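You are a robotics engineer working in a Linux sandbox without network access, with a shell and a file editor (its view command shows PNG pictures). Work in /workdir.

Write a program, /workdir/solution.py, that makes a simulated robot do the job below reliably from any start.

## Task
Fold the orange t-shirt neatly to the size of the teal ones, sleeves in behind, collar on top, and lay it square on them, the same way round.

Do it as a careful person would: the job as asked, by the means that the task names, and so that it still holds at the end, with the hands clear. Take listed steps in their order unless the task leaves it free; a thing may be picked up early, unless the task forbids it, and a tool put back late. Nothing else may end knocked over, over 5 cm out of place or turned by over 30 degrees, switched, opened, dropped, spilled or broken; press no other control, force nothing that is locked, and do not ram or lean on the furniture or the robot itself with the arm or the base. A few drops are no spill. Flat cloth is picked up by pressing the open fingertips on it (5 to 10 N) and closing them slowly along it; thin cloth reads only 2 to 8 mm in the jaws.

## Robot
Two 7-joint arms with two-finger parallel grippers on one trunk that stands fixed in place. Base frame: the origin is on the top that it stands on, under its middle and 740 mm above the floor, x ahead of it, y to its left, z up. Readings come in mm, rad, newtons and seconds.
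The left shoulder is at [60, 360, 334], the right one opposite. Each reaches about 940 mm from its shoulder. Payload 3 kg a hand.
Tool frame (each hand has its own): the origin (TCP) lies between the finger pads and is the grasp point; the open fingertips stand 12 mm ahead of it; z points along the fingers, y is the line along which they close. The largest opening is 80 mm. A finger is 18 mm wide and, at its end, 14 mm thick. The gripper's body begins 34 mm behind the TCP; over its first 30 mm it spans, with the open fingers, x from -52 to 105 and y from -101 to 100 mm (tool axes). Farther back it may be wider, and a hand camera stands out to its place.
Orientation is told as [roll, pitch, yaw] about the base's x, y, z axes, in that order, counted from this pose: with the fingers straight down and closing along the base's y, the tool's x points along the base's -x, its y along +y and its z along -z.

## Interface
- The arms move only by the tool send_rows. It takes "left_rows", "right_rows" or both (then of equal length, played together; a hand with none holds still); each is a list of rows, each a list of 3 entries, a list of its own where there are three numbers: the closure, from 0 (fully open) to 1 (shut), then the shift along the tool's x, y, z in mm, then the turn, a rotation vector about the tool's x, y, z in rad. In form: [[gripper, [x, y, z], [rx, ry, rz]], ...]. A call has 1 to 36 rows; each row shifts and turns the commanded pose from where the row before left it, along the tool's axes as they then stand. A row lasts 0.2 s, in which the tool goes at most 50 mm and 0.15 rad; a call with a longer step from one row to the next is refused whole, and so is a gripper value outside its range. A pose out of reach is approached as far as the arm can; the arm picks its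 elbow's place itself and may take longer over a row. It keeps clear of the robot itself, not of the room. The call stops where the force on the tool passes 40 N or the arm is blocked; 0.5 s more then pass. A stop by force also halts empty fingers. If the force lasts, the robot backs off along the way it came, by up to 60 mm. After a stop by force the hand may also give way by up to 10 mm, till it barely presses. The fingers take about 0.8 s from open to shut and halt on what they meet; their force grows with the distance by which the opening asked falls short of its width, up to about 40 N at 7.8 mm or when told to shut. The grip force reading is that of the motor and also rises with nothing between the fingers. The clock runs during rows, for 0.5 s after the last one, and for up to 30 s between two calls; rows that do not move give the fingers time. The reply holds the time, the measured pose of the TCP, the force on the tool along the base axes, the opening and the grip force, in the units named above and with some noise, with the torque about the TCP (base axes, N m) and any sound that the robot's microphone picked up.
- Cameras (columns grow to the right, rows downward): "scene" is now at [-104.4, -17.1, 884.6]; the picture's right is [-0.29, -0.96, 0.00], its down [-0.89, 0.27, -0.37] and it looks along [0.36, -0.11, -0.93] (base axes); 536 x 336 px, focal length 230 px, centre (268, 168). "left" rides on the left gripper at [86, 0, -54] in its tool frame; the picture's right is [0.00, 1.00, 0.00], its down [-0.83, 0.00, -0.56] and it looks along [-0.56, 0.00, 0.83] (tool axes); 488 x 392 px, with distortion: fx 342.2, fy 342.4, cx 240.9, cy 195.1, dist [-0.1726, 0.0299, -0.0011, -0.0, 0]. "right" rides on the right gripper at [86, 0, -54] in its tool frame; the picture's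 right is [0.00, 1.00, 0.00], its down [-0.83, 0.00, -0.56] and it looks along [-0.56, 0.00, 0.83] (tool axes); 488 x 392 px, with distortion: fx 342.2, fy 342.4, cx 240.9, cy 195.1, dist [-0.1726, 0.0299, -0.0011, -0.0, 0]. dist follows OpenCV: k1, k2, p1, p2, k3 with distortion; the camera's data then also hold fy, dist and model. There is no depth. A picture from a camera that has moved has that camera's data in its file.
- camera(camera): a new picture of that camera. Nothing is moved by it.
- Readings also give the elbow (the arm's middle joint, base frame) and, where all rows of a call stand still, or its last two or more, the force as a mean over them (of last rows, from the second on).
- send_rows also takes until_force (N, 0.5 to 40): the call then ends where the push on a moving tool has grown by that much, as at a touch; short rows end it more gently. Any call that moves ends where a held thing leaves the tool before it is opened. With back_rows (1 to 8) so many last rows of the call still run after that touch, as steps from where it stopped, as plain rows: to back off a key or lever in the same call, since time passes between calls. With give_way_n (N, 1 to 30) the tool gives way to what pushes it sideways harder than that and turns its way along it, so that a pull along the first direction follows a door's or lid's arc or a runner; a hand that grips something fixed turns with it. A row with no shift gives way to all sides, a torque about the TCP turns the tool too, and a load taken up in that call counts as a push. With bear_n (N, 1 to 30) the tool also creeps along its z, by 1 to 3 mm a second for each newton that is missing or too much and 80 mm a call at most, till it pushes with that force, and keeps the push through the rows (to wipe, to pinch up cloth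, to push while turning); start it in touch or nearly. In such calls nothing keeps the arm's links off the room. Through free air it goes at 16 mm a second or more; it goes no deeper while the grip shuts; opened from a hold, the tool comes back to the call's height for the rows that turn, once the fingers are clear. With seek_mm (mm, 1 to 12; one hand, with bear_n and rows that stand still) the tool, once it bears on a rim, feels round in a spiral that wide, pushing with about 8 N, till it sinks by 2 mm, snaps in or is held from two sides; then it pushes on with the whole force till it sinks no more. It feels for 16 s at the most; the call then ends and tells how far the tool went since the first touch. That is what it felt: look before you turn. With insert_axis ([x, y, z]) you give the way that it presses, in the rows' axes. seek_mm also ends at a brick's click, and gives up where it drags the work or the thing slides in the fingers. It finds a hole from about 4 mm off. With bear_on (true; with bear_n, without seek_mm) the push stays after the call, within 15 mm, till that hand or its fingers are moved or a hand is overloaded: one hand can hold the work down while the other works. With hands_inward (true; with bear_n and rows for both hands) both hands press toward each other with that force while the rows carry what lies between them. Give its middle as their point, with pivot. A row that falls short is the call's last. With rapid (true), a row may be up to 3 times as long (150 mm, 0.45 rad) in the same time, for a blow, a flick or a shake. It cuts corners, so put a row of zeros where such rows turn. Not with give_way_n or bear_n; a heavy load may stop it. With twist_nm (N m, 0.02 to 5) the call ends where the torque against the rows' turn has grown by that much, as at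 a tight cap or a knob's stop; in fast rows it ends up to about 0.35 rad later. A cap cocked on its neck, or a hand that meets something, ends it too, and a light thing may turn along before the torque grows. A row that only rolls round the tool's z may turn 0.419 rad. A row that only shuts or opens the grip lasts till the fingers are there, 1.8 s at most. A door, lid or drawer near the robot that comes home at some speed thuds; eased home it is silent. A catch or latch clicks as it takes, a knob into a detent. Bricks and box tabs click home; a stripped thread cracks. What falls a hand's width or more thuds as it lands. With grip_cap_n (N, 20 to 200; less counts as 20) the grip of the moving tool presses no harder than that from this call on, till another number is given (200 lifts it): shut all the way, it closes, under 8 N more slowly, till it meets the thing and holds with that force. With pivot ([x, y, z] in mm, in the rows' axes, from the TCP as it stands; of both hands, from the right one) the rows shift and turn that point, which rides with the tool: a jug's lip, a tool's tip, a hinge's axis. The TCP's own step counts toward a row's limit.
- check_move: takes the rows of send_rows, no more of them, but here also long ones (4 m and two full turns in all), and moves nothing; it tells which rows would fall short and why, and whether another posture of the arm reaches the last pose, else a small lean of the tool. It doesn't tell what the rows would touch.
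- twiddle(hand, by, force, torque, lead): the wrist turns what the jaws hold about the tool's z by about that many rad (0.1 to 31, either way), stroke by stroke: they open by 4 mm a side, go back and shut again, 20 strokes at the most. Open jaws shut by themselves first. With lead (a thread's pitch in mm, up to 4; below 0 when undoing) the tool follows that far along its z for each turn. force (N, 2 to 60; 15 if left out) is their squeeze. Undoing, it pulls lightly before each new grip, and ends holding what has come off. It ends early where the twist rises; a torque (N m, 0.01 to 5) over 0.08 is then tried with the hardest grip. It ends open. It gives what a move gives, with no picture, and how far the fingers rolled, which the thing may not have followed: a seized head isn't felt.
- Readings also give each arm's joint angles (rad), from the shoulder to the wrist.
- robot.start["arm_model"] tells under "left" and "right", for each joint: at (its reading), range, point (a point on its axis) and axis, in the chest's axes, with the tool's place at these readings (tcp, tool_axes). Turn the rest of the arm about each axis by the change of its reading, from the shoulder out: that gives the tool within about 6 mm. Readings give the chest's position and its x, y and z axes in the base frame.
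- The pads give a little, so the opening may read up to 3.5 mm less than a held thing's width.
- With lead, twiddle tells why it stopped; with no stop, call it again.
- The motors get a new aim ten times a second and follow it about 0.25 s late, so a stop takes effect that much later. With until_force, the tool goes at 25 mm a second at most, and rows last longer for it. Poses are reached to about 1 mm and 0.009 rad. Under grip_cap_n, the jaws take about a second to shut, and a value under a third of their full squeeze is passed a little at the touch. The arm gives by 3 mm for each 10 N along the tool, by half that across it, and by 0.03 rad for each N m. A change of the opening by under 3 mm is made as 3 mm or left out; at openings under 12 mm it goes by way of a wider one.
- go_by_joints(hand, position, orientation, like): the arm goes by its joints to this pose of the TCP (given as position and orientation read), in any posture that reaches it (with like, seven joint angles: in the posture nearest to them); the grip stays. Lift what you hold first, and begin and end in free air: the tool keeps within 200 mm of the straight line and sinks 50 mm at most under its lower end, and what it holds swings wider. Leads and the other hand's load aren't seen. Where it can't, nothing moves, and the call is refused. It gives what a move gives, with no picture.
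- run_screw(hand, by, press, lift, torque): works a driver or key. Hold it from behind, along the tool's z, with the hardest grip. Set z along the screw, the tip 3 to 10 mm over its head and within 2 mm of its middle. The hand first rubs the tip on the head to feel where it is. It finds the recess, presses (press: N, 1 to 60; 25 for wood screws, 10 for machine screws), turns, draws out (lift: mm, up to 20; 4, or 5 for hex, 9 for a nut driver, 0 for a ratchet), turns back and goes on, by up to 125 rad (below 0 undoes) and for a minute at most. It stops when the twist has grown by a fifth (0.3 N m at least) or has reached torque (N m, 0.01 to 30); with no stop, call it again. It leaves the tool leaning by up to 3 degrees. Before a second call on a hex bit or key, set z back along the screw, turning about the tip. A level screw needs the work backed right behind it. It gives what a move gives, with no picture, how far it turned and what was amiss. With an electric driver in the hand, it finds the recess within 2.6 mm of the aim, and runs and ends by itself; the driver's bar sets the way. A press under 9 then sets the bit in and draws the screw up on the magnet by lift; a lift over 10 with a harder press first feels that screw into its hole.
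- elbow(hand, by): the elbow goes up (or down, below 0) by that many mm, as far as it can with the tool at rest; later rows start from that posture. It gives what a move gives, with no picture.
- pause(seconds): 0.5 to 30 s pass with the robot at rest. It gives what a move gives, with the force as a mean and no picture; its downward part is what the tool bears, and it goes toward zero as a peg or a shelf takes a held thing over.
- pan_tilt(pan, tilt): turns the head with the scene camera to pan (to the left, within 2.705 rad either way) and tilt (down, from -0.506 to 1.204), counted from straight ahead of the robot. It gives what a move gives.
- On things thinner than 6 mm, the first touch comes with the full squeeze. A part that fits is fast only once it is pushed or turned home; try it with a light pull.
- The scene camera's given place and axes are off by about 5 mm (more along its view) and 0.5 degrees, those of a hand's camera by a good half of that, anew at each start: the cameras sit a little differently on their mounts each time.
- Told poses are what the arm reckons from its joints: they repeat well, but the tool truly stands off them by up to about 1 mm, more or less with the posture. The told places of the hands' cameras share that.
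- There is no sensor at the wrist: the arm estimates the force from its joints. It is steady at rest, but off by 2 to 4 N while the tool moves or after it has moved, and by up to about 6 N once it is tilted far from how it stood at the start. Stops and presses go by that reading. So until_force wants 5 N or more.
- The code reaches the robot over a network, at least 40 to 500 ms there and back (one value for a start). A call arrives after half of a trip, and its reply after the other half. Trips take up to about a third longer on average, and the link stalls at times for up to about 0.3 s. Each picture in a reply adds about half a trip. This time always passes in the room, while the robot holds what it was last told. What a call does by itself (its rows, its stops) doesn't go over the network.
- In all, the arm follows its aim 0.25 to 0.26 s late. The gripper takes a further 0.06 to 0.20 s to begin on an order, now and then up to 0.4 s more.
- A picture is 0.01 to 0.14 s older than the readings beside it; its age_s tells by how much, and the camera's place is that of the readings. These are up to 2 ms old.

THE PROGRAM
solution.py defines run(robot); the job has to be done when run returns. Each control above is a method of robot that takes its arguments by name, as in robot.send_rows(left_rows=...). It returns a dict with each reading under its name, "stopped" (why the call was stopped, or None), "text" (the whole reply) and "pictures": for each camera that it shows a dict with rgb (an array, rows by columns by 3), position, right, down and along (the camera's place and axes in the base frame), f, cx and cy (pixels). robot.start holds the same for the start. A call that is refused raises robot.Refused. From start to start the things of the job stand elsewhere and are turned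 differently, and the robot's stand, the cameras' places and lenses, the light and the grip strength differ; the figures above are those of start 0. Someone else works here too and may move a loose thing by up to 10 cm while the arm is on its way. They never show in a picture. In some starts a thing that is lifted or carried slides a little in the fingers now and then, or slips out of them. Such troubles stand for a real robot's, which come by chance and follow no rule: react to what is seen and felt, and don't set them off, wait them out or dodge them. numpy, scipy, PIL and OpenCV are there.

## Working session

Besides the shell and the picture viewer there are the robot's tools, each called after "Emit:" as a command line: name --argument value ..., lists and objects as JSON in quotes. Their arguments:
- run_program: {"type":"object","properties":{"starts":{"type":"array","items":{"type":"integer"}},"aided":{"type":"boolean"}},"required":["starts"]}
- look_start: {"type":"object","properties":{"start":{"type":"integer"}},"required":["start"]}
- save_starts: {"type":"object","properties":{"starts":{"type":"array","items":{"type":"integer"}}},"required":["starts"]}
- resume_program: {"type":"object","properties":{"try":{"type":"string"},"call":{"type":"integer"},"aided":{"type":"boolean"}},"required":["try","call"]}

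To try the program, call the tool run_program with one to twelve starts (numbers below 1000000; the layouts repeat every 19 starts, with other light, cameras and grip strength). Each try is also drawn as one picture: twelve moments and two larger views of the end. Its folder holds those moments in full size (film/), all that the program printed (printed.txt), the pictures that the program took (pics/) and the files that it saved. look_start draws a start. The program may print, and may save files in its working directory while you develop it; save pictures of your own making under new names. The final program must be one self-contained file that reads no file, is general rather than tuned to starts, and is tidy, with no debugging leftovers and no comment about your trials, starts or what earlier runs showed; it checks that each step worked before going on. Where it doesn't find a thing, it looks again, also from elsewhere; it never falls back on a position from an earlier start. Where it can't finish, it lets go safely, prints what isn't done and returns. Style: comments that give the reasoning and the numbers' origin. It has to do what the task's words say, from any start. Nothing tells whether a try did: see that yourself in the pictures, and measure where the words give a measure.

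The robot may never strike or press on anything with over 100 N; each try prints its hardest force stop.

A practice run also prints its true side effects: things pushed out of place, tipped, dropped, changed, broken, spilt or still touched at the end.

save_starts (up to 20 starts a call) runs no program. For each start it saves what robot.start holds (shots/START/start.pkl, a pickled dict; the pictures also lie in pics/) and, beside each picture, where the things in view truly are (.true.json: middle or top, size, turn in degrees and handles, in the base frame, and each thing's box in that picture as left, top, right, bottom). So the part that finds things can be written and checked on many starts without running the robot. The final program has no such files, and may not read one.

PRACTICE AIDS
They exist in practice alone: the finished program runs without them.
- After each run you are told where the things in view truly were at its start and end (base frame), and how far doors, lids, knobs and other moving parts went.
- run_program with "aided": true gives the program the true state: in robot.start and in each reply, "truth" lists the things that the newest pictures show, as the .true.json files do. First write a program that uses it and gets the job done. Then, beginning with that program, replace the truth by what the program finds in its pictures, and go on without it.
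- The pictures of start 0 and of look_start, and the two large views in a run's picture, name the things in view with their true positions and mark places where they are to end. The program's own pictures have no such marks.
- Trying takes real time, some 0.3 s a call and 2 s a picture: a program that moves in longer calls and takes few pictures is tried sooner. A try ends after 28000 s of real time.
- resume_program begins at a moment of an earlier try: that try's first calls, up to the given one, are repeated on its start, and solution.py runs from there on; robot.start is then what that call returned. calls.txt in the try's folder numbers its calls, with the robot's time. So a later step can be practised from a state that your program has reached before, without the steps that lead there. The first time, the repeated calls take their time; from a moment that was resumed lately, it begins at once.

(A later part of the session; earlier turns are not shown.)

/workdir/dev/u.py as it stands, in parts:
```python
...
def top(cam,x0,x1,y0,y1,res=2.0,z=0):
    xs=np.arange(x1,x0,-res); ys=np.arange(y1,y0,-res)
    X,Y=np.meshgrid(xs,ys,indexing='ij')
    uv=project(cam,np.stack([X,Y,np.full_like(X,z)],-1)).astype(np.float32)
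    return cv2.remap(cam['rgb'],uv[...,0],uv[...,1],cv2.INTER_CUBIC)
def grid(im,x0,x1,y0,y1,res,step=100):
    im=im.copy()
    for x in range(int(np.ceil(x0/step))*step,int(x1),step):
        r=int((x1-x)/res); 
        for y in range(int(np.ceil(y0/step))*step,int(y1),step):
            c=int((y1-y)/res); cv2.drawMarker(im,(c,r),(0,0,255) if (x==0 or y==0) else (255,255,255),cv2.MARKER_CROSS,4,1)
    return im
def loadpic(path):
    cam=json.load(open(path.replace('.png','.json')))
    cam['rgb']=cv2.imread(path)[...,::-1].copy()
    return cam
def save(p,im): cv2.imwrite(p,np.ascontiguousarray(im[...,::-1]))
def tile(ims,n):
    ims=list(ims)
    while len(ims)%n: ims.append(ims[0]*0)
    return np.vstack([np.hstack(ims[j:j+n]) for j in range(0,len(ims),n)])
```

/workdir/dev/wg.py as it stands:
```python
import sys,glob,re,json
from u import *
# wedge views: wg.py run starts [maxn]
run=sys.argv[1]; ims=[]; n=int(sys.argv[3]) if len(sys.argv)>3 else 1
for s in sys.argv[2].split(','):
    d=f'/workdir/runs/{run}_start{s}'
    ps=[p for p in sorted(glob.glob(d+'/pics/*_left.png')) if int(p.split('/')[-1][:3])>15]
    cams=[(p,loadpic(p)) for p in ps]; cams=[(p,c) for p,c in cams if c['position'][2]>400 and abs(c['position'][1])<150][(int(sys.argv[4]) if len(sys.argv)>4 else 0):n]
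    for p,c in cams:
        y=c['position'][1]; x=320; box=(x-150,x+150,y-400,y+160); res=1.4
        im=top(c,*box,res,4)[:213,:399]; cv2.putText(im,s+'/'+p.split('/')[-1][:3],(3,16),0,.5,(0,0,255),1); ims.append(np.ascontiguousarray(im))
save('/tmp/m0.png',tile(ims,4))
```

```bash
cd /workdir; for s in 20 21 22 24 25 27 29 30 32 35 37 26; do echo "== $s"; grep -E "wedge|TROUBLE|collar|sleeve|crease|packet |hem w|misfit" runs/058_start$s/log.txt | cut -c1-130 | sed -E 's/([0-9]\.[0-9])[0-9]+/\1/g'; done
```

```text
== 20
wedge [327.6 -68.8] [0.9 0.1 ] [255.7 158.9] True 0.0
collar [450.7 -60.        ] -0.2 3.1 (None, None)
sleeve -1 154.1 [ 301.9 -179.5]
crease -1 [  0.         112.2]
crease -1 [  0.         121.8]
crease -1 [  0.         129.2]
collar [478.6 -44.        ] -0.1 3.2 (None, None)
sleeve 1 250.5 [370.7 221.2]
crease 1 [ 96.1 102.3]
crease 1 [95.8 95.2 ]
crease 1 [95.8  90.8]
collar [479.2 -46.        ] -0.1 3.4 (None, None)
creases {'left': np.float64(97.6), 'right': np.float64(148.4)}
hem width 268.1 (array([ 262., -132.]), array([354., 142.]))
hem width 228.0 (array([ 250., -110.]), array([354., 128.]))
hem width 230.0 (array([ 248., -110.]), array([354., 128.]))
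packet [347.  -4.] 203.0 266.0 0.8 96.0 pile [292. 469.] 216.0 179.0 93.0 kite (array([350.6,  64.7]), array([ 0.9
packet [290. 471.] 189.0 246.0 0.9 89.0 pile [292. 469.] 216.0 179.0 93.0 kite (array([296.6, 541.1]), array([ 0.9
misfit 42.3 [ 1.1 -2.3  7.0]
== 21
wedge [312.3 -77.2] [0.9 0.1] [283.3 136.7] False 0.0
wedge [327.5 -79.3] [0.9 0.0] [271.7 140.8 ] True -0.7
collar [453.7  -2.        ] 0.0 1.9 (None, None)
sleeve -1 189.9 [ 345.6 -195.2]
crease -1 [105.7 103.5]
crease -1 [98.2 91.5]
collar [453.3  -4.        ] 2.7e-16 1.5 (None, None)
sleeve 1 239.8 [337.3 235.8]
crease 1 [95.7 94.3]
collar [453.3  -4.        ] 2.7e-16 1.5 (None, None)
creases {'left': np.float64(98.0), 'right': np.float64(95.9)}
hem width 182.6 (array([272., -92.]), array([354.,  94.]))
hem width 158.0 (array([278., -86.]), array([354.,  78.]))
packet [329.  -4.] 217.0 187.0 0.9 87.0 pile [298. 426.] 213.0 176.0 91.0 kite (array([345.4,  -4.2]), array([ 0.9
packet [292. 418.] 212.0 203.0 0.9 88.0 pile [298. 426.] 213.0 176.0 91.0 kite (array([310.7, 427.3      ]), array([ 0.9
misfit 26.9 [6.1  7.8 5.4]
== 22
wedge [276.8 -69.3] None [333.1 157.9] False 0.0
wedge [349.5        -64.9] [-0.9  0.1] [488.0  121.0] True -0.7
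wedge None None [385.0  11.5] False 0.0
wedge [307.7 -97.0 ] None [291.4  53.7] False -2.6
wedge None None [253.4  31.6] False 0.0
wedge [ 271.7 -176.7] [0.6  0.7] [349.9 121.7] False -2.6
wedge None None [411.9 119.7] False 0.0
wedge [356.2   3.3] [-0.6 -0.7] [367.1 155.9] False -2.6
TROUBLE no second sleeve shows
== 24
wedge [ 309.7 -116.0] [0.9 0.2] [213.1  86.2] True 0.0
collar [446.4 -52.7] -0.0 3.3 (None, None)
sleeve -1 177.6 [ 328.7 -226.8]
crease -1 [  0.        105.7]
crease -1 [ 0.         98.0]
crease -1 [ 0.         96.4]
collar [471.7 -18.7] 0.1 3.0 (None, None)
sleeve 1 244.4 [324.4 209.8]
crease 1 [106.8 106.9]
crease 1 [95.0 92.7]
collar [470.5       -16.7] 0.1 2.7 (None, None)
creases {'left': np.float64(94.3), 'right': np.float64(144.8)}
hem width 226.0 (array([ 276., -138.]), array([354.,  92.]))
hem width 204.2 (array([ 278., -122.]), array([354.,  86.]))
packet [347. -40.] 205.0 261.0 0.8 90.0 pile [330. 324.] 213.0 178.0 100.0 kite (array([360.3,  -6.9 ]), array([-0.9
packet [318. 324.] 203.0 255.0 0.8 97.0 pile [330. 324.] 213.0 178.0 100.0 kite (array([335.8, 360.5]), array([0.9
misfit 44.6 [12.4  0.5  4.9]
packet [321. 321.] 205.0 247.0 0.8 97.0 pile [330. 324.] 213.0 178.0 100.0 kite (array([347.2, 354.1]), array([0.9
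misfit 41.0 [9.1 3.2 5.0]
== 25
wedge [273.6 -70.1] [0.9 0.2] [220.3 117.3] False 0.0
wedge None None [343.3 185.6] False -0.7
wedge None None [318.0 141.2] False 0.0
wedge None None [354.5 155.9] False -2.6
wedge None None [371.9 115.8] False 0.0
wedge None None [377.9 171.7] False -2.6
wedge [ 393.1 -138.2] None [309.4 134.4] False 0.0
wedge [ 427.7 -122.1] [-0.7  0.6] [319.3 134.5 ] False 0.7
TROUBLE no second sleeve shows
== 27
wedge [320.6 -65.7] [0.9 0.1] [274.3  137.3] False 0.0
wedge [356.0 -69.8] [ 0.9 -0.0] [292.2 173.3] True -0.7
collar [463.2  12.        ] 0.0 2.2 (None, None)
sleeve -1 217.5 [ 356.3 -208.8]
crease -1 [ 99.7 101.5]
crease -1 [96.2 89.5 ]
collar [462.9  12.  ] 0.0 2.0 (None, None)
sleeve 1 245.5 [340.3 253.9]
crease 1 [98.4  98.6]
crease 1 [94.1 88.9 ]
collar [462.1  14.        ] 0.0 1.9 (None, None)
creases {'left': np.float64(95.6), 'right': np.float64(102.2)}
hem width 158.0 (array([254., -82.]), array([354.,  78.]))
hem width 144.0 (array([246., -68.]), array([354.,  80.]))
packet [336.  -9.] 204.0 185.0 0.9 85.0 pile [277. 467.] 215.0 177.0 82.0 kite (array([375.9,  -9.7]), array([ 0.9
packet [260. 450.] 174.0 250.0 0.8 90.0 pile [278. 477.] 215.0 177.0 82.0 kite (array([295.5, 450.4]), array([ 0.7
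misfit 76.6 [ 18.1  26.7  -14.2]
packet [278. 459.] 178.0 271.0 0.8 83.0 pile [278. 477.] 215.0 177.0 82.0 kite (array([321.2 , 477.8]), None)
misfit 66.1 [ 0.2 17.5 -2.2]
packet [279. 472.] 176.0 279.0 0.8 87.0 pile [278. 477.] 215.0 177.0 82.0 kite (array([316.3, 496.4]), None)
misfit 62.1 [-0.3   4.4 -8.5]
== 29
wedge [300.4 -73.7] [0.9 0.3] [264.3 137.3] False 0.0
wedge [325.7 -74.2] [0.9 0.1] [257.6  139.5] True -0.7
collar [381.8 -70.        ] -0.2 3.5 (None, None)
sleeve -1 153.9 [ 224.7 -183.5]
crease -1 [  0.         117.8]
crease -1 [  0.         120.2]
crease -1 [  0.         128.3]
collar [403.2  34.        ] 0.1 3.4 (None, None)
sleeve 1 195.7 [256.3 209.9]
crease 1 [110.4 109.1]
crease 1 [93.2 89.2]
collar [404.1  34.        ] 0.1 3.4 (None, None)
creases {'left': np.float64(104.5), 'right': np.float64(147.7)}
hem width 249.5 (array([ 248., -132.]), array([326., 124.]))
hem width 204.0 (array([ 238., -112.]), array([326.,  98.]))
packet [310. -18.] 215.0 225.0 0.8 88.0 pile [275. 491.] 214.0 176.0 87.0 kite (array([341.6,  -1.9]), array([ 0.9
packet [257. 485.] 218.0 227.0 0.8 77.0 pile [275. 491.] 214.0 176.0 87.0 kite (array([292.2 , 502.5]), array([ 0.8
misfit 49.9 [18.2  6.2 17.8]
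packet [268. 472.] 236.0 243.0 0.8 78.0 pile [275. 491.] 214.0 176.0 87.0 kite (array([304.7, 506.5]), array([-0.9
misfit 70.3 [ 6.8  19.4 15.6]
packet [276. 474.] 223.0 265.0 0.8 91.0 pile [275. 491.] 214.0 176.0 87.0 kite (array([309.9, 522.0]), array([0.9
misfit 69.1 [-0.9 17.0 -7.2]
packet [277. 486.] 227.0 267.0 0.8 87.0 pile [275. 491.] 214.0 176.0 87.0 kite (array([315.7, 532.4]), array([ 0.9
TROUBLE the folded shirt does not lie square on the pile
== 30
wedge [356.0 -67.4] [0.9 0.2] [259.1 136.6] True 0.0
collar [467.6  -6.        ] -0.0 3.8 (None, None)
sleeve -1 184.2 [ 348.4 -186.7]
crease -1 [110.5  107.6]
crease -1 [96.1 90.7]
collar [466.8  -8.  ] -0.0 3.1 (None, None)
sleeve 1 206.6 [359.6 201.9]
crease 1 [105.9 107.5]
crease 1 [98.0 89.6 ]
collar [465.6  -8.        ] -0.0 2.9 (None, None)
creases {'left': np.float64(95.5), 'right': np.float64(94.2)}
hem width 158.0 (array([262., -70.]), array([354.,  88.]))
hem width 140.0 (array([260., -54.]), array([354.,  90.]))
packet [333.  -3.] 204.0 188.0 0.8 88.0 pile [311. 484.] 212.0 175.0 102.0 kite (array([376.2,  -5.7]), array([ 0.9
packet [325. 439.] 236.0 253.0 0.7 84.0 pile [311. 484.] 212.0 175.0 102.0 kite (array([347.6, 497.9]), None)
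misfit 116.4 [-13.6  45.0   31.7]
packet [318. 490.] 290.0 195.0 0.7 42.0 pile [311. 484.] 212.0 175.0 102.0 kite (array([308.6, 565.1]), None)
misfit 167.7 [ -6.8  -5.2 104.2 ]
packet [328. 491.] 281.0 195.0 0.7 34.0 pile [311. 484.] 212.0 175.0 102.0 kite (array([311.0, 564.6     ]), None)
misfit 185.7 [-16.7  -7.0 119.1]
packet [255. 504.] 291.0 184.0 0.7 44.0 pile [311. 484.] 212.0 175.0 102.0 kite (array([144.8, 535.6]), None)
misfit 191.9 [ 55.9 -19.3 100.8]
packet [325. 463.] 301.0 179.0 0.6 83.0 pile [308. 498.] 212.0 175.0 102.0 kite (array([247.7, 439.9]), None)
TROUBLE the folded shirt does not lie square on the pile
== 32
wedge [322.5 -69.4] [0.9 0.2] [264.2 141.4] False 0.0
wedge [409.2 -63.6 ] None [415.4  176.5] False -0.7
wedge None None [290.2 107.8] False 0.0
wedge [284.4 -76.0] [ 0.9 -0.3 ] [250.5 127.6] True -2.6
collar [455.8  -6.        ] 2.7e-16 1.1 (array([305.1,  -1.7]), array([-0.9
TROUBLE the shirt does not lie on its front
== 35
wedge [323.5 -75.3] [0.9 0.1] [296.2 136.0 ] False 0.0
wedge [373.2       -61.8] None [329.4 169.8] False -0.7
wedge None None [298.5 113.9] False 0.0
wedge [ 253.2        -106.1] None [318.0 177.7] False -2.6
wedge None None [294.5  87.9] False 0.0
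wedge None None [370.9 169.9] False -2.6
wedge None None [317.3 117.8] False 0.0
wedge None None [282.5 182.4] False -2.6
TROUBLE no second sleeve shows
== 37
wedge [310.4  -66.8] [0.9 0.1] [265.9 147.0] False 0.0
wedge [357.5  -70.8] None [297.5 169.9] False -0.7
wedge None None [310.0 133.8] False 0.0
wedge [326.5 -61.        ] None [353.1 185.5] False -2.6
wedge None None [306.6   115.8] False 0.0
wedge [298.5 -64.4] [0.9 0.1 ] [233.4 160.6] True -2.6
collar [385.7   4.        ] 0.0 1.8 (None, None)
sleeve -1 190.7 [ 278.2 -190.0]
crease -1 [103.7 101.5]
crease -1 [99.9 91.5]
collar [385.6   2.        ] 0.0 1.7 (None, None)
sleeve 1 253.4 [264.9 251.9]
crease 1 [100.4 103.1 ]
crease 1 [97.8 91.0]
collar [385.4   4.        ] 0.0 1.7 (None, None)
creases {'left': np.float64(96.0), 'right': np.float64(100.7)}
hem width 188.0 (array([ 266., -110.]), array([328.,  82.]))
hem width 160.0 (array([258., -94.]), array([328.,  70.]))
packet [315. -10.] 221.0 183.0 0.9 88.0 pile [293. 403.] 215.0 178.0 92.0 kite (array([339.2,  -5.2  ]), array([ 0.9
packet [287. 397.] 206.0 202.0 0.8 92.0 pile [292. 422.] 215.0 178.0 92.0 kite (array([311.7, 411.8]), array([ 0.9
misfit 36.9 [ 5.0 24.7 -0.2]
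packet [295. 409.] 201.0 204.0 0.9 91.0 pile [292. 422.] 215.0 178.0 92.0 kite (array([318.1, 441.5]), array([-0.9
misfit 28.2 [-2.7 13.6  1.2]
packet [294. 416.] 200.0 210.0 0.9 96.0 pile [292. 422.] 215.0 178.0 92.0 kite (array([313.2, 456.7]), None)
misfit 28.5 [-2.2  5.9 -6.6]
== 26
wedge [289.8 -73.1] [0.9 0.2] [165.8 137.1] True 0.0
collar [293.8  70.        ] 0.2 5.5 (None, None)
sleeve -1 225.3 [ 218.5 -183.7]
crease -1 [93.4 94.3]
collar [292.4  70.        ] 0.2 5.9 (None, None)
sleeve 1 171.9 [130.1 207.8]
TROUBLE the right hand can't reach the cloth there
```

```bash
cd /workdir; for s in 20 21 22 24 25 27 29 30 32 35 37 26; do echo "== $s"; grep -A1 SHUT runs/058_start$s/log.txt | head -2 | cut -c1-330; done; cd dev; python wg.py 058 20,21,22,24,25,27,29,30,32,35,37,26 1
```

```text
== 20
SHUT 1.3 right joints allow a turn about the tool's z of: [3.491, -4.189]
send t=26.3 r=63 r [238 -78   2] F3 g3.0 u44 q[ 1.   0.3  0.   2.9 -0.  -0.  -0.5] 
== 21
SHUT 1.8 right joints allow a turn about the tool's z of: [3.84, -3.491]
send t=25.1 r=62 r [348 -12   3] F5 g3.4 u79 q[ 0.9  0.4  0.   2.5 -0.   0.2 -0.9] 
== 22
SHUT 1.3 right joints allow a turn about the tool's z of: [4.189, -3.316]
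send t=27.7 r=61 r [ 322 -111    3] F6 g2.5 u67 q[ 0.8  0.3 -0.   2.8 -0.   0.  -1.2] 
== 24
SHUT 1.2 right joints allow a turn about the tool's z of: [3.665, -3.665]
send t=24.5 r=55 r [ 249 -108    4] F3 g3.1 u47 q[ 0.9  0.3 -0.1  2.8 -0.7  0.1 -0.3] 
== 25
SHUT 2.0 right joints allow a turn about the tool's z of: [4.189, -3.316]
send t=26.3 r=66 r [282 -73   2] F6 g3.1 u55 q[ 0.9  0.3 -0.   2.8  0.   0.  -1.2] 
== 27
SHUT 5.8 right joints allow a turn about the tool's z of: [4.014, -3.491]
send t=34.7 r=101 r [362 -93   2] F3 g3.3 u79 q[ 0.7  0.4 -0.   2.7  0.   0.1 -1.1] 
== 29
SHUT 1.9 right joints allow a turn about the tool's z of: [4.014, -3.316]
send t=30.1 r=73 r [282  46   2] F5 g2.9 u63 q[ 1.   0.5  0.   2.5 -0.1  0.2 -1.1] 
== 30
SHUT 2.0 right joints allow a turn about the tool's z of: [3.84, -3.491]
send t=24.8 r=61 r [324 -78   2] F8 g3.0 u66 q[ 0.8  0.4 -0.   2.7  0.   0.1 -1. ] 
== 32
SHUT 2.0 right joints allow a turn about the tool's z of: [4.189, -3.142]
send t=27.7 r=78 r [374 -42   2] F9 g3.0 u87 q[ 0.8  0.4  0.   2.5 -0.   0.2 -1.3] 
== 35
SHUT 1.7 right joints allow a turn about the tool's z of: [4.189, -3.142]
send t=26.3 r=63 r [313 -47   2] F4 g3.2 u66 q[ 0.9  0.4  0.   2.7  0.   0.1 -1.3] 
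== 37
SHUT 1.9 right joints allow a turn about the tool's z of: [3.84, -3.84]
send t=28.5 r=93 r [222 -57   3] F4 g3.2 u39 q[ 1.1  0.3  0.   2.8 -0.  -0.  -0.8] 
== 26
SHUT 5.7 right joints allow a turn about the tool's z of: [3.316, -4.189]
send t=32.7 r=100 r [165 -30   3] F7 g4.1 u24 q[ 1.2  0.3  0.   2.8 -0.1 -0.  -0.3] 
```

View /tmp/m0.png

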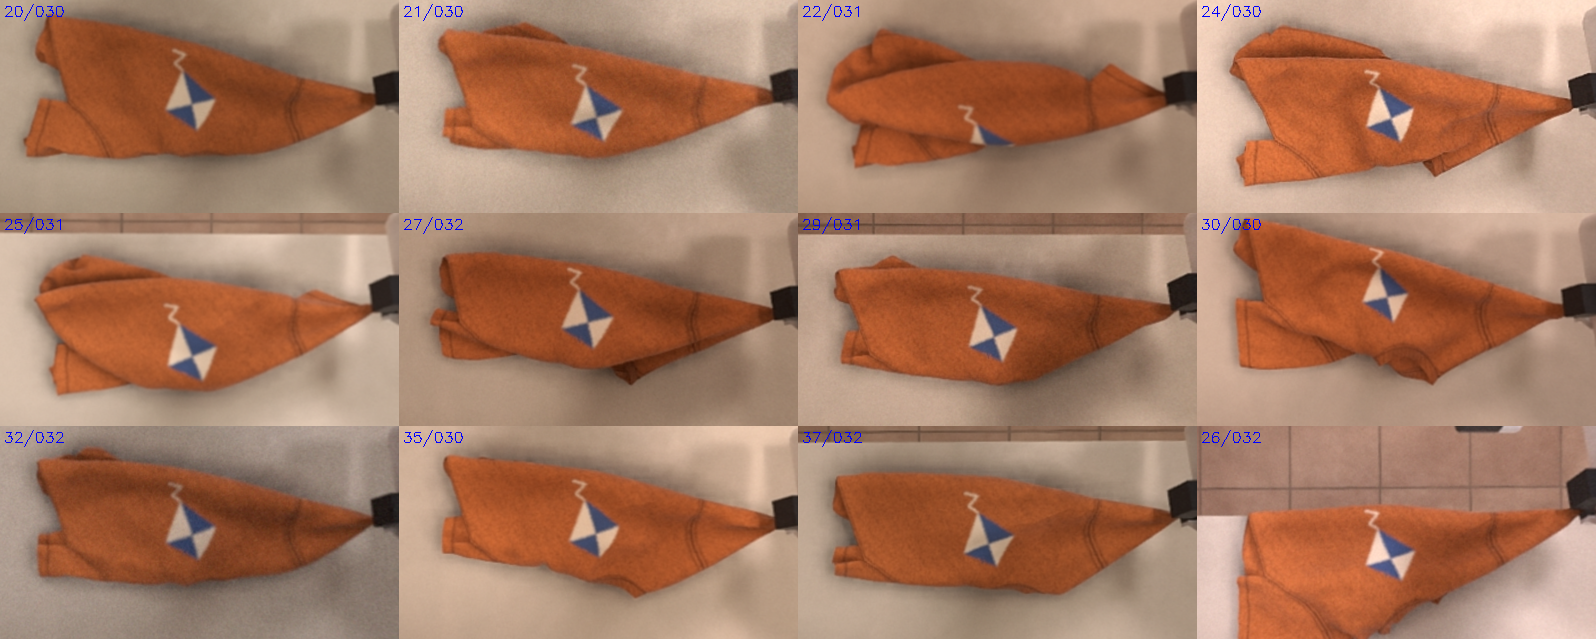

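```bash
cd /workdir/dev; cat fl.py; python fl.py 058 20,24,29 40 8
```

```text
import sys,glob,re,json
from u import *
# high views of a hand, late ones: fl.py run starts first_call [cols]
run=sys.argv[1]; ims=[]
for s in sys.argv[2].split(','):
    d=f'/workdir/runs/{run}_start{s}'
    cams=[(p,loadpic(p)) for p in sorted(glob.glob(d+'/pics/*_right.png')) if int(p.split('/')[-1][:3])>=int(sys.argv[3])]
    cams=[(p,c) for p,c in cams if c['position'][2]>430][:int(sys.argv[4]) if len(sys.argv)>4 else 5]
    n=int(sys.argv[4]) if len(sys.argv)>4 else 5
    row=[]
    for p,c in cams:
        y=c['position'][1]; x=c['position'][0]; box=(x-230,x+210,y-280,y+280); res=560/(1900//n)
        im=grid(top(c,*box,res,4),*box,res)[:int(438/res),:int(558/res)]; im=np.ascontiguousarray(im); cv2.putText(im,s+'/'+p.split('/')[-1][:3],(3,16),0,.5,(0,0,255),1); row.append(im)
    while row and len(row)<n: row.append(row[0]*0)
    ims+=row
save('/tmp/m0.png',tile(ims,n))
```

View /tmp/m0.png

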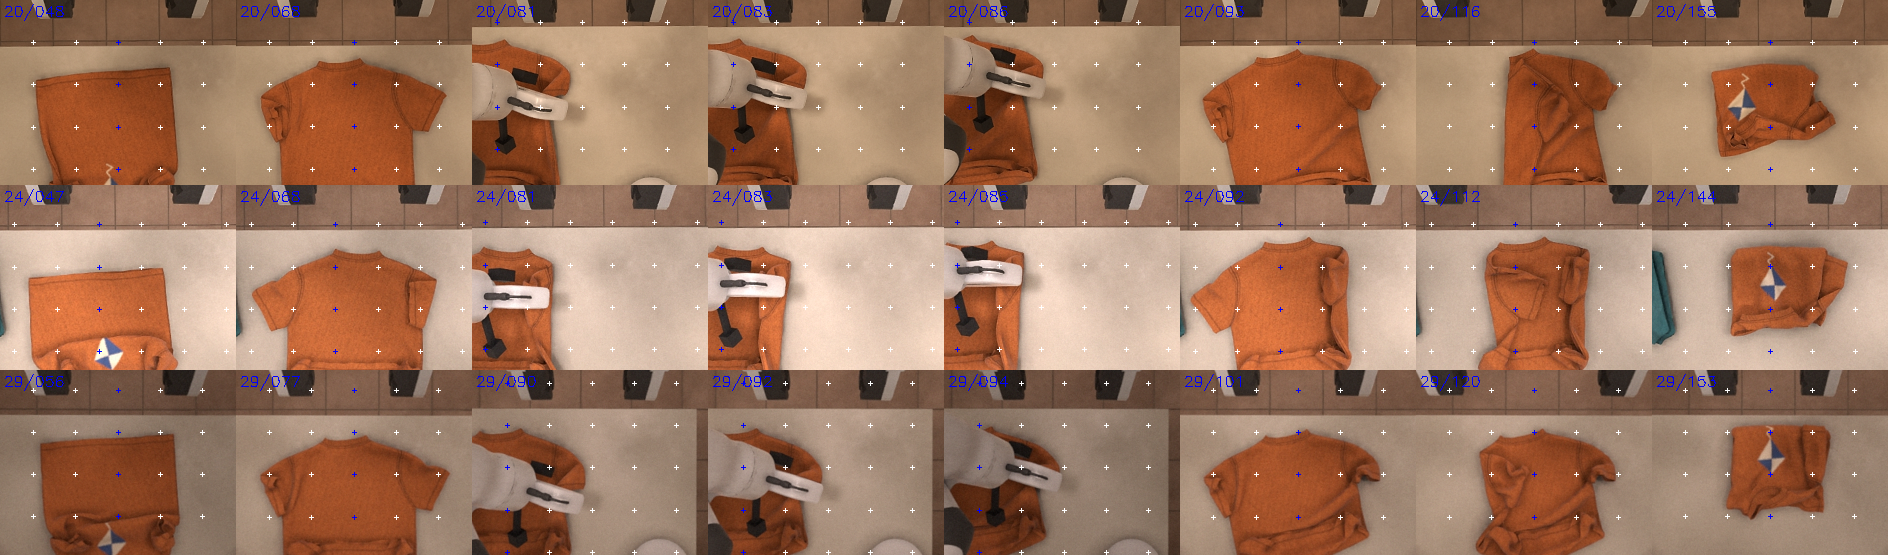

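```bash
cd /workdir/dev; cat > hv.py <<'EOF'
import sys,glob,re,json
from u import *
# high hand views: hv.py run start first last cols
ims=[]; run=sys.argv[1]; cols=int(sys.argv[2])
for spec in sys.argv[3:]:
    s,a,b=spec.split(':'); d=f'/workdir/runs/{run}_start{s}'
    for p in sorted(glob.glob(d+'/pics/*_right.png')+glob.glob(d+'/pics/*_left.png')):
        n=int(p.split('/')[-1][:3])
        if not int(a)<=n<=int(b): continue
        c=loadpic(p)
        if c['position'][2]<430: continue
        y=c['position'][1]; x=c['position'][0]; box=(x-250,x+190,y-280,y+280); res=560/(1900//cols)
        im=grid(top(c,*box,res,4),*box,res)[:int(438/res),:int(558/res)]; im=np.ascontiguousarray(im); cv2.putText(im,s+'/'+p.split('/')[-1][:5],(3,16),0,.5,(0,0,255),1); ims.append(im)
save('/tmp/m0.png',tile(ims,cols))
EOF
python hv.py 058 6 21:68:200 27:68:230
```

```text
(no output)
```

View /tmp/m0.png

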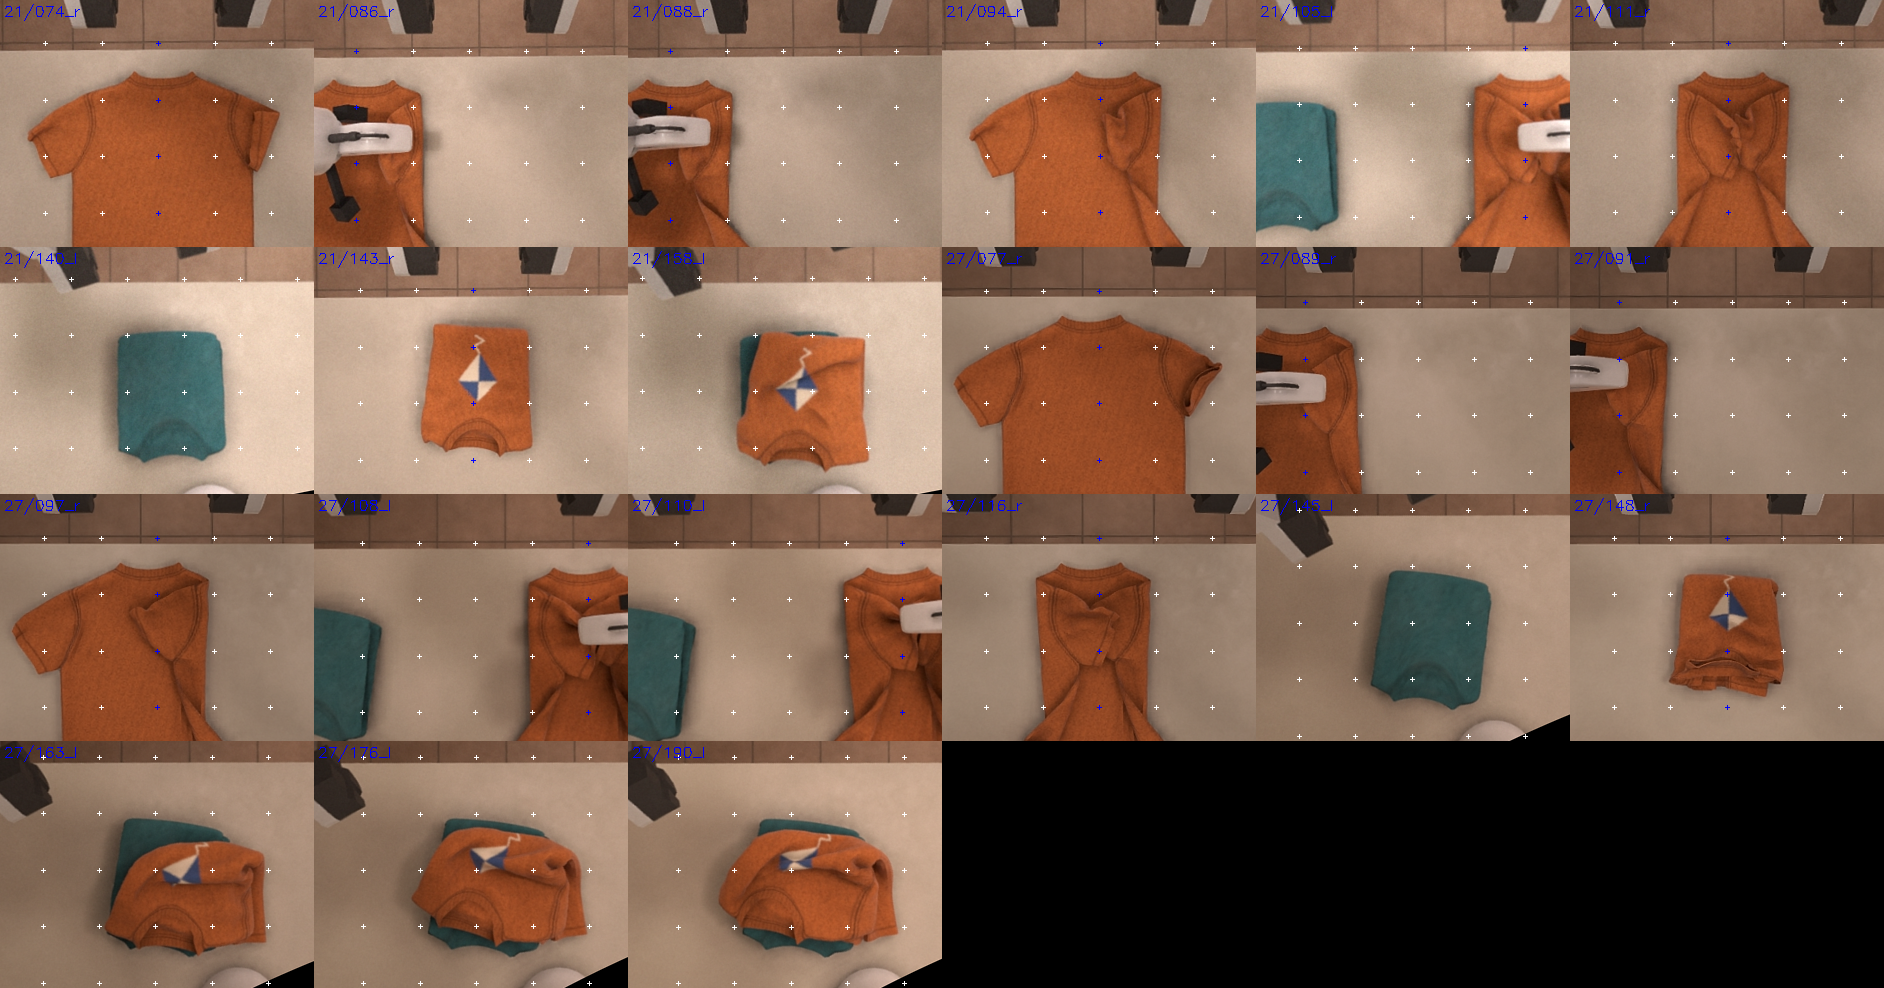

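```bash
cd /workdir; for s in 21 27 30 37; do echo "== $s"; sed -n '/^packet/,/^misfit/p' runs/058_start$s/log.txt | head -22 | grep -v "^pic\|SHUT" | cut -c1-170; done; cd dev; python hv.py 058 6 30:125:175 37:185:260
```

```text
== 21
packet [329.  -4.] 217.0 187.0 0.93 87.0 pile [298. 426.] 213.0 176.0 91.0 kite (array([345.48815166,  -4.22748815]), array([ 0.99776272, -0.06685477]))
jump t=225.4 r=1742 r [ 440 -480  320] F0 g29.6 u-143 q[-0.3 -0.5 -0.   2.5 -0.   1.1 -0.8] 
jump t=228.3 r=1745 l [327  68 130] F1 g30.0 u-24 q[ 0.8 -0.1  0.   2.7 -0.   0.5  0.8] 
send t=229.9 r=1748 l [327  68 130] F1 g56.1 u-27 q[ 0.8 -0.1  0.   2.8  0.2  0.4  0.6] 
send t=231.0 r=1753 l [327  68  18] F0 g56.1 u66 q[0.7 0.3 0.2 2.7 0.5 0.  0.4] 
send t=232.4 r=1769 l [327  68   6] F6 g56.3 u80 q[ 0.7  0.4  0.2  2.7  0.5 -0.   0.3] 
send t=234.2 r=1794 l [327  46   7] F12 g8.0 u77 q[0.8 0.4 0.2 2.7 0.5 0.  0.4] 
plan -1.1102230246251565e-16 [-2.61201726 49.51990791] [ 0. -0. -0. -0. -0. -0. -0. -0. -0. -0. -0.  0.  1.  1.  2.  2.  2.  3.
  3.]
send t=240.2 r=1880 l [291 483  57] F2 g7.6 u-8 q[-0.8  0.   0.3  2.9  0.1  0.6 -0.6] 
send t=241.8 r=1900 l [290 518  77] F-1 g49.6 u-18 q[-0.9 -0.   0.2  2.9  0.1  0.6 -0.6] 
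send t=242.8 r=1904 l [290 518 157] F-1 g49.6 u-76 q[-0.9 -0.3  0.3  2.8  0.1  0.9 -0.7] 
jump t=244.8 r=1907 l [400 454 401] F-1 g49.6 u-80 q[-0.3 -0.2 -0.   2.1 -0.   1.9 -0. ] 
packet [292. 418.] 212.0 203.0 0.9 88.0 pile [298. 426.] 213.0 176.0 91.0 kite (array([310.76571429, 427.36      ]), array([ 0.94183003, -0.33608955]))
misfit 26.956444966488384 [6.1352175  7.87992867 5.41602446]
== 27
packet [336.  -9.] 204.0 185.0 0.92 85.0 pile [277. 467.] 215.0 177.0 82.0 kite (array([375.94186047,  -9.75581395]), array([ 0.99254038, -0.12191634]))
jump t=258.1 r=1853 r [ 440 -480  320] F1 g30.4 u-143 q[-0.3 -0.5 -0.   2.5 -0.   1.1 -0.8] 
jump t=261.2 r=1858 l [327  63 130] F-1 g30.4 u-22 q[ 0.8 -0.1  0.   2.7  0.   0.5  0.8] 
send t=263.2 r=1861 l [327  62 130] F-1 g56.4 u-26 q[ 0.8 -0.1  0.   2.8  0.2  0.4  0.6] 
send t=264.6 r=1866 l [326  63  18] F-2 g56.4 u67 q[0.7 0.3 0.2 2.7 0.5 0.  0.3] 
send t=266.3 r=1886 l [327  62   8] F8 g56.4 u81 q[0.7 0.4 0.2 2.7 0.5 0.  0.3] 
send t=268.3 r=1912 l [326  41  10] F16 g7.6 u73 q[0.8 0.4 0.1 2.6 0.5 0.  0.4] 
plan -1.1102230246251565e-16 [-10.99249888  49.43866245] [ 0. -1. -2. -3. -3. -4. -5. -5. -5. -6. -6. -6. -6. -6. -6. -5. -5. -5.
 -4. -4. -4.]
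send t=274.9 r=1993 l [267 526  57] F0 g7.3 u-8 q[-0.8  0.   0.1  2.9 -0.1  0.5 -0.7] 
send t=276.8 r=2009 l [273 560  77] F-1 g49.8 u-14 q[-0.8 -0.   0.1  2.8 -0.1  0.6 -0.8] 
send t=278.0 r=2019 l [272 560 156] F-2 g49.8 u-73 q[-0.8 -0.3  0.1  2.8 -0.   0.9 -0.8] 
jump t=280.3 r=2022 l [371 513 400] F-2 g49.8 u-80 q[-0.5 -0.2 -0.   2.1 -0.   1.9  0. ] 
packet [260. 450.] 174.0 250.0 0.86 90.0 pile [278. 477.] 215.0 177.0 82.0 kite (array([295.55844156, 450.46753247]), array([ 0.7306865 , -0.68271315]))
misfit 76.67532471741555 [ 18.19204212  26.7778485  -14.20743069]
packet [278. 459.] 178.0 271.0 0.84 83.0 pile [278. 477.] 215.0 177.0 82.0 kite (array([321.2826087 , 477.86956522]), None)
misfit 66.1765380499885 [ 0.28799146 17.56777415 -2.22773745]
packet [279. 472.] 176.0 279.0 0.86 87.0 pile [278. 477.] 215.0 177.0 82.0 kite (array([316.31034483, 496.44827586]), None)
misfit 62.161019016151 [-0.3274483   4.42026839 -8.54944411]
== 30
packet [333.  -3.] 204.0 188.0 0.88 88.0 pile [311. 484.] 212.0 175.0 102.0 kite (array([376.20560748,  -5.76635514]), array([ 0.98145269, -0.1917045 ]))
jump t=208.8 r=1546 r [ 440 -481  320] F0 g30.0 u-142 q[-0.3 -0.5 -0.   2.5 -0.   1.1 -0.8] 
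jump t=211.7 r=1550 l [336  71 130] F2 g30.4 u-23 q[ 0.8 -0.1  0.1  2.7 -0.   0.5  0.8] 
send t=213.2 r=1553 l [336  70 130] F1 g56.4 u-26 q[ 0.8 -0.1  0.   2.8  0.2  0.4  0.6] 
send t=214.5 r=1561 l [335  70  18] F3 g56.4 u68 q[0.7 0.3 0.2 2.7 0.5 0.  0.3] 
send t=215.9 r=1580 l [336  70   7] F8 g56.6 u82 q[0.7 0.4 0.2 2.7 0.5 0.  0.3] 
send t=217.9 r=1609 l [336  49   9] F17 g6.7 u76 q[0.8 0.4 0.1 2.6 0.5 0.  0.4] 
plan 0.09999999999999987 [ 1.79776795 51.74302617] [ 0. -0. -1. -1. -1. -1. -1. -2. -2. -2. -2. -2. -2. -2.  1.  4.  6.  8.
 10. 11. 12. 14.]
send t=224.5 r=1691 l [299 543  57] F2 g6.4 u-3 q[-0.9  0.   0.3  2.9  0.3  0.4 -0.8] 
send t=226.2 r=1710 l [292 577  77] F-1 g49.9 u-12 q[-1.  -0.   0.2  2.8  0.3  0.5 -0.8] 
send t=227.2 r=1718 l [291 577 157] F2 g49.9 u-60 q[-1.  -0.3  0.2  2.8  0.2  0.8 -0.8] 
jump t=229.4 r=1721 l [406 531 400] F1 g49.9 u-45 q[-0.5 -0.1  0.   2.   0.   1.9 -0. ] 
packet [325. 439.] 236.0 253.0 0.7 84.0 pile [311. 484.] 212.0 175.0 102.0 kite (array([347.68181818, 497.95454545]), None)
misfit 116.44783573738245 [-13.67936545  45.0058505   31.74288815]
packet [318. 490.] 290.0 195.0 0.77 42.0 pile [311. 484.] 212.0 175.0 102.0 kite (array([308.62650602, 565.18072289]), None)
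misfit 167.75473637064053 [ -6.80821977  -5.27970427 104.2943222 ]
packet [328. 491.] 281.0 195.0 0.78 34.0 pile [311. 484.] 212.0 175.0 102.0 kite (array([311.04166667, 564.625     ]), None)
misfit 185.75160190794398 [-16.72148621  -7.05792528 119.17189314]
packet [255. 504.] 291.0 184.0 0.75 44.0 pile [311. 484.] 212.0 175.0 102.0 kite (array([144.86153846, 535.69230769]), None)
== 37
packet [315. -10.] 221.0 183.0 0.95 88.0 pile [293. 403.] 215.0 178.0 92.0 kite (array([339.25358852,  -5.215311  ]), array([ 0.9992834 , -0.03785082]))
jump t=340.0 r=2547 r [ 440 -480  320] F-0 g29.7 u-144 q[-0.3 -0.5 -0.   2.5 -0.   1.1 -0.8] 
jump t=343.1 r=2550 l [318  61 130] F1 g29.7 u-26 q[ 0.8 -0.1  0.1  2.7  0.   0.5  0.8] 
send t=344.9 r=2553 l [317  61 130] F2 g55.7 u-28 q[ 0.8 -0.1  0.1  2.8  0.2  0.4  0.6] 
send t=346.2 r=2557 l [317  61  18] F3 g55.7 u63 q[0.8 0.3 0.1 2.7 0.5 0.  0.4] 
send t=347.6 r=2566 l [318  61   6] F8 g55.7 u77 q[ 0.7  0.4  0.2  2.7  0.5 -0.   0.4] 
send t=350.2 r=2582 l [318  39   7] F13 g7.8 u72 q[0.8 0.4 0.1 2.7 0.5 0.  0.4] 
plan -1.1102230246251565e-16 [ 1.85616365 49.69552135] [0. 1. 2. 3. 3. 4. 4. 5. 5. 5. 5. 5. 5. 5. 5. 5. 5. 4.]
send t=356.1 r=2627 l [291 461  56] F4 g7.4 u-7 q[-0.9  0.   0.4  2.9  0.1  0.6 -0.5] 
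send t=357.7 r=2638 l [289 496  77] F1 g50.0 u-19 q[-0.9 -0.   0.4  2.9  0.1  0.7 -0.5] 
send t=358.8 r=2642 l [289 496 156] F2 g50.0 u-74 q[-0.9 -0.3  0.4  2.8  0.2  1.  -0.6] 
jump t=360.9 r=2644 l [396 423 400] F2 g50.0 u-90 q[-0.2 -0.3  0.   2.1  0.   1.9  0. ] 
packet [287. 397.] 206.0 202.0 0.89 92.0 pile [292. 422.] 215.0 178.0 92.0 kite (array([311.78536585, 411.81463415]), array([ 0.9562426 , -0.29257494]))
misfit 36.98463080886291 [ 5.08831801 24.70397549 -0.21094746]
packet [295. 409.] 201.0 204.0 0.92 91.0 pile [292. 422.] 215.0 178.0 92.0 kite (array([318.14285714, 441.58730159]), array([-0.92687504,  0.37537004]))
misfit 28.291317201858515 [-2.76884184 13.68904568  1.23907192]
packet [294. 416.] 200.0 210.0 0.91 96.0 pile [292. 422.] 215.0 178.0 92.0 kite (array([313.28301887, 456.73584906]), None)
misfit 28.515050256433206 [-2.21229945  5.94629241 -6.60820489]
```

View /tmp/m0.png

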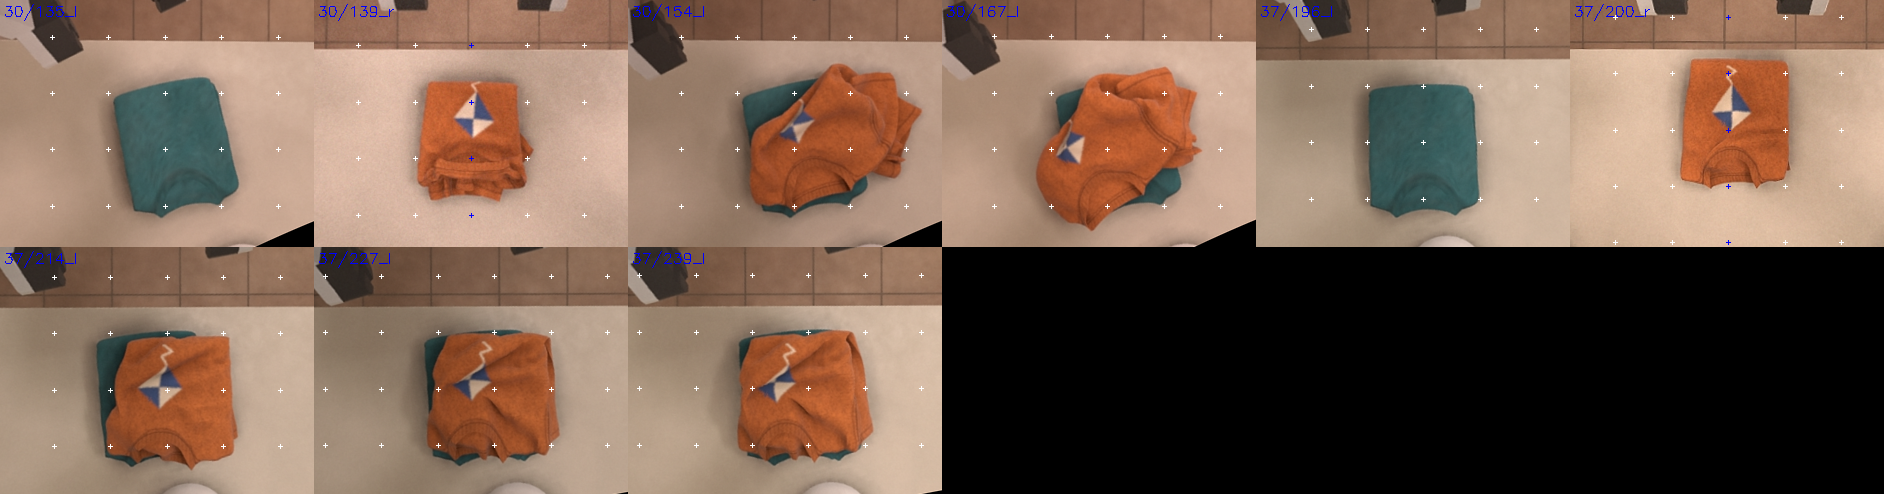

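```bash
cd /workdir/runs; ls -d 05[0-5]*; grep -l "^push" */log.txt; for f in $(grep -l "^push" */log.txt); do echo $f; grep -v "^pic" $f | cut -c1-220; done
```

```text
050_start1
051_start1
052_start1
053_start14
053_start15
053_start7
054_start1
055_start1
053_start14/log.txt
053_start15/log.txt
053_start7/log.txt
053_start14/log.txt
pan_ t=1.7 r=1 
jump t=4.8 r=5 r [ 440 -480  320] F0 g80.0 u-144 q[-0.3 -0.5 -0.   2.5 -0.   1.1 -0.8] 
jump t=6.9 r=7 l [401 459 400] F0 g80.0 u-76 q[-0.3 -0.2 -0.   2.1  0.   1.9  0. ] 
jump t=10.1 r=13 l [126 694 400] F-0 g80.0 u-30 q[-1.3 -0.3 -0.   2.1 -0.   1.9  0. ] 
jump t=13.3 r=17 l [440 479 320] F-0 g80.0 u-143 q[-0.3 -0.5 -0.   2.5 -0.   1.1 -0.8] 
jump t=16.3 r=20 r [394   0 440] F0 g80.0 u19 q[0.3 0.1 0.4 1.6 0.3 1.9 0.7] 
edge 396.0 True 0.0 [ 82.43695355 580.51305756] 1.2527236597891478
jump t=20.4 r=26 r [ 440 -480  320] F1 g80.0 u-143 q[-0.3 -0.5 -0.   2.5 -0.   1.1 -0.8] 
push [-53.06704366 625.12798946] [154.19184095 556.88763336] 2.8235199865840444
jump t=24.4 r=29 l [-53 625 130] F-0 g80.0 u26 q[-1.9 -0.3 -0.1  3.   0.1  0.6  0.7] 
CANT left hand would fall short: row 5 (row 5: joint 1 at its end (1 is at the shoulder); short by 29.0 mm and 0.0 rad; another posture of the arm reaches the last pose)
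can False
send t=26.1 r=32 l [-52 625  12] F-0 g80.0 u-31 q[-1.9  0.2  0.   2.9  0.8  0.2  0.1] 
send t=29.9 r=39 l [155 557  12] F1 g80.0 u-3 q[-1.5  0.3  0.5  2.9  2.1  0.  -0.3] 
send t=32.5 r=43 l [127 566 106] F1 g80.0 u-89 q[-2.9  0.3  1.6  2.8  2.9 -0.4 -1.4]  left hand out of reach, approached as far as the arm can: row 4 (row 4: joint 1, 5 at its end (1 is at the shoulder); short by 24.0 mm
want [265.         520.40385006]
jump t=37.4 r=48 l [348 585 400] F0 g80.0 u-56 q[-0.7 -0.2  0.   2.   0.   1.9 -0. ] 
pile [279.83910345 524.13474986] 1.2796069105683543
push [415.64056725 483.43388584] [206.62227044 546.07846299] -0.2911894162265424
jump t=40.3 r=53 l [416 484 130] F-0 g80.0 u-13 q[-0.4 -0.   0.2  2.6 -0.2  0.8 -0.4] 
can True
send t=42.0 r=54 l [415 483  12] F-1 g80.0 u90 q[-0.4  0.4  0.1  2.6 -0.4  0.5 -0.2] 
send t=44.4 r=58 l [330 510  18] F0 g80.0 u55 q[-0.5  0.2 -0.   2.8 -0.6  0.4 -0.2] stopped in row 8 (left hand): the force on the tool passed its limit at 40 N (the readings
TROUBLE stopped in row 8 (left hand): the force on the tool passed its limit at 40 N (the readings are from after the stop); the commanded pose is now the measured one
053_start15/log.txt
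pan_ t=1.4 r=1 
jump t=4.6 r=4 r [ 440 -480  320] F-0 g79.9 u-144 q[-0.3 -0.5 -0.   2.5 -0.   1.1 -0.8] 
jump t=6.8 r=7 l [401 459 399] F-0 g79.9 u-75 q[-0.3 -0.2 -0.   2.1 -0.   1.9  0. ] 
jump t=9.4 r=12 l [243 646 400] F1 g79.9 u-57 q[-1.  -0.3 -0.   2.1 -0.   1.9  0. ] 
jump t=11.8 r=16 l [440 480 320] F-1 g79.9 u-143 q[-0.3 -0.5 -0.   2.5 -0.   1.1 -0.8] 
jump t=14.8 r=19 r [395   1 440] F0 g79.9 u18 q[0.3 0.1 0.4 1.6 0.3 1.9 0.7] 
edge 396.0 True 0.0 [172.67105961 538.41819857] 1.4407038468226432
jump t=18.6 r=26 r [ 440 -480  320] F-1 g79.9 u-144 q[-0.3 -0.5 -0.   2.5 -0.   1.1 -0.8] 
push [ 30.7072214 556.9915234] [148.81645921 541.53912885] 3.0115001736175397
REFUSED go_by_joints left [ 29. 557. 142.] it found no way there; nothing moved
flip
jump t=22.1 r=29 l [358 584 153] F-1 g79.9 u-63 q[-0.  -0.2 -1.   2.9 -1.6 -0.1 -0.6] stopped (left hand): the arm was blocked (arm near the robot's body); the commanded pose i
TROUBLE no jump
053_start7/log.txt
pan_ t=1.5 r=1 
jump t=4.5 r=4 r [ 439 -481  320] F-0 g79.9 u-143 q[-0.3 -0.5 -0.   2.5 -0.   1.1 -0.8] 
jump t=6.5 r=5 l [401 459 400] F0 g79.9 u-77 q[-0.3 -0.2 -0.   2.1 -0.   1.9  0. ] 
jump t=9.8 r=10 l [188 675 400] F0 g79.9 u-45 q[-1.1 -0.3 -0.   2.1 -0.   1.9  0. ] 
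jump t=12.9 r=14 l [440 480 320] F0 g79.9 u-143 q[-0.3 -0.5 -0.   2.5 -0.   1.1 -0.8] 
jump t=16.0 r=18 r [395   0 440] F-3 g79.9 u19 q[0.3 0.1 0.4 1.6 0.3 1.9 0.7] 
edge 346.0 True 0.0 [135.70066636 566.80802746] 1.0940336271142064
jump t=20.2 r=25 r [ 440 -480  320] F-0 g79.9 u-143 q[-0.3 -0.5 -0.   2.5 -0.   1.1 -0.8] 
push [ 10.06941232 631.6969507 ] [143.4693609 562.7954732] 2.664829953909103
jump t=24.1 r=29 l [ 10 631 129] F1 g79.9 u33 q[-1.9 -0.4  0.2  3.   0.3  0.6  0.6] 
CANT left hand would fall short: row 5 (row 5: joint 4 at its end (1 is at the shoulder); short by 100.0 mm and 0.0 rad; another posture of the arm reaches the last pose)
can False
send t=25.8 r=32 l [ 10 632  12] F0 g79.9 u-39 q[-2.   0.2  0.3  2.9  0.7  0.1  0.3] 
send t=28.9 r=37 l [143 562  13] F-0 g79.9 u-95 q[-2.2  0.5  1.1  3.   1.2 -0.3  0.3] 
send t=31.6 r=41 l [118 576 107] F0 g79.9 u-170 q[-2.9  0.6  1.6  2.8  2.3 -0.6 -0.9]  left hand out of reach, approached as far as the arm can: row 4 (row 4: joint 1, 6 at its end (1 is at the shoulder); short by 23.0 m
want [246.         509.83808755]
jump t=36.8 r=46 l [328 576 400] F-2 g79.9 u-71 q[-0.7 -0.2 -0.   2.1  0.   1.9  0. ] 
pile [259.995419   508.15546085] 1.116045117701852
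push [386.68206797 446.21475312] [251.79793284 512.1634451 ] -0.4547512090930447
jump t=40.0 r=51 l [386 446 130] F2 g79.9 u-45 q[-0.4 -0.1  0.2  2.7 -0.2  0.8 -0.5] 
can True
send t=41.8 r=53 l [387 447  12] F1 g79.9 u76 q[-0.4  0.3  0.1  2.7 -0.5  0.4 -0.2] 
send t=44.1 r=56 l [319 480  16] F1 g79.9 u49 q[-0.4  0.2 -0.   2.9 -0.7  0.3 -0.2] stopped in row 8 (left hand): the force on the tool passed its limit at 40 N (the readings
TROUBLE stopped in row 8 (left hand): the force on the tool passed its limit at 40 N (the readings are from after the stop); the commanded pose is now the measured one
```

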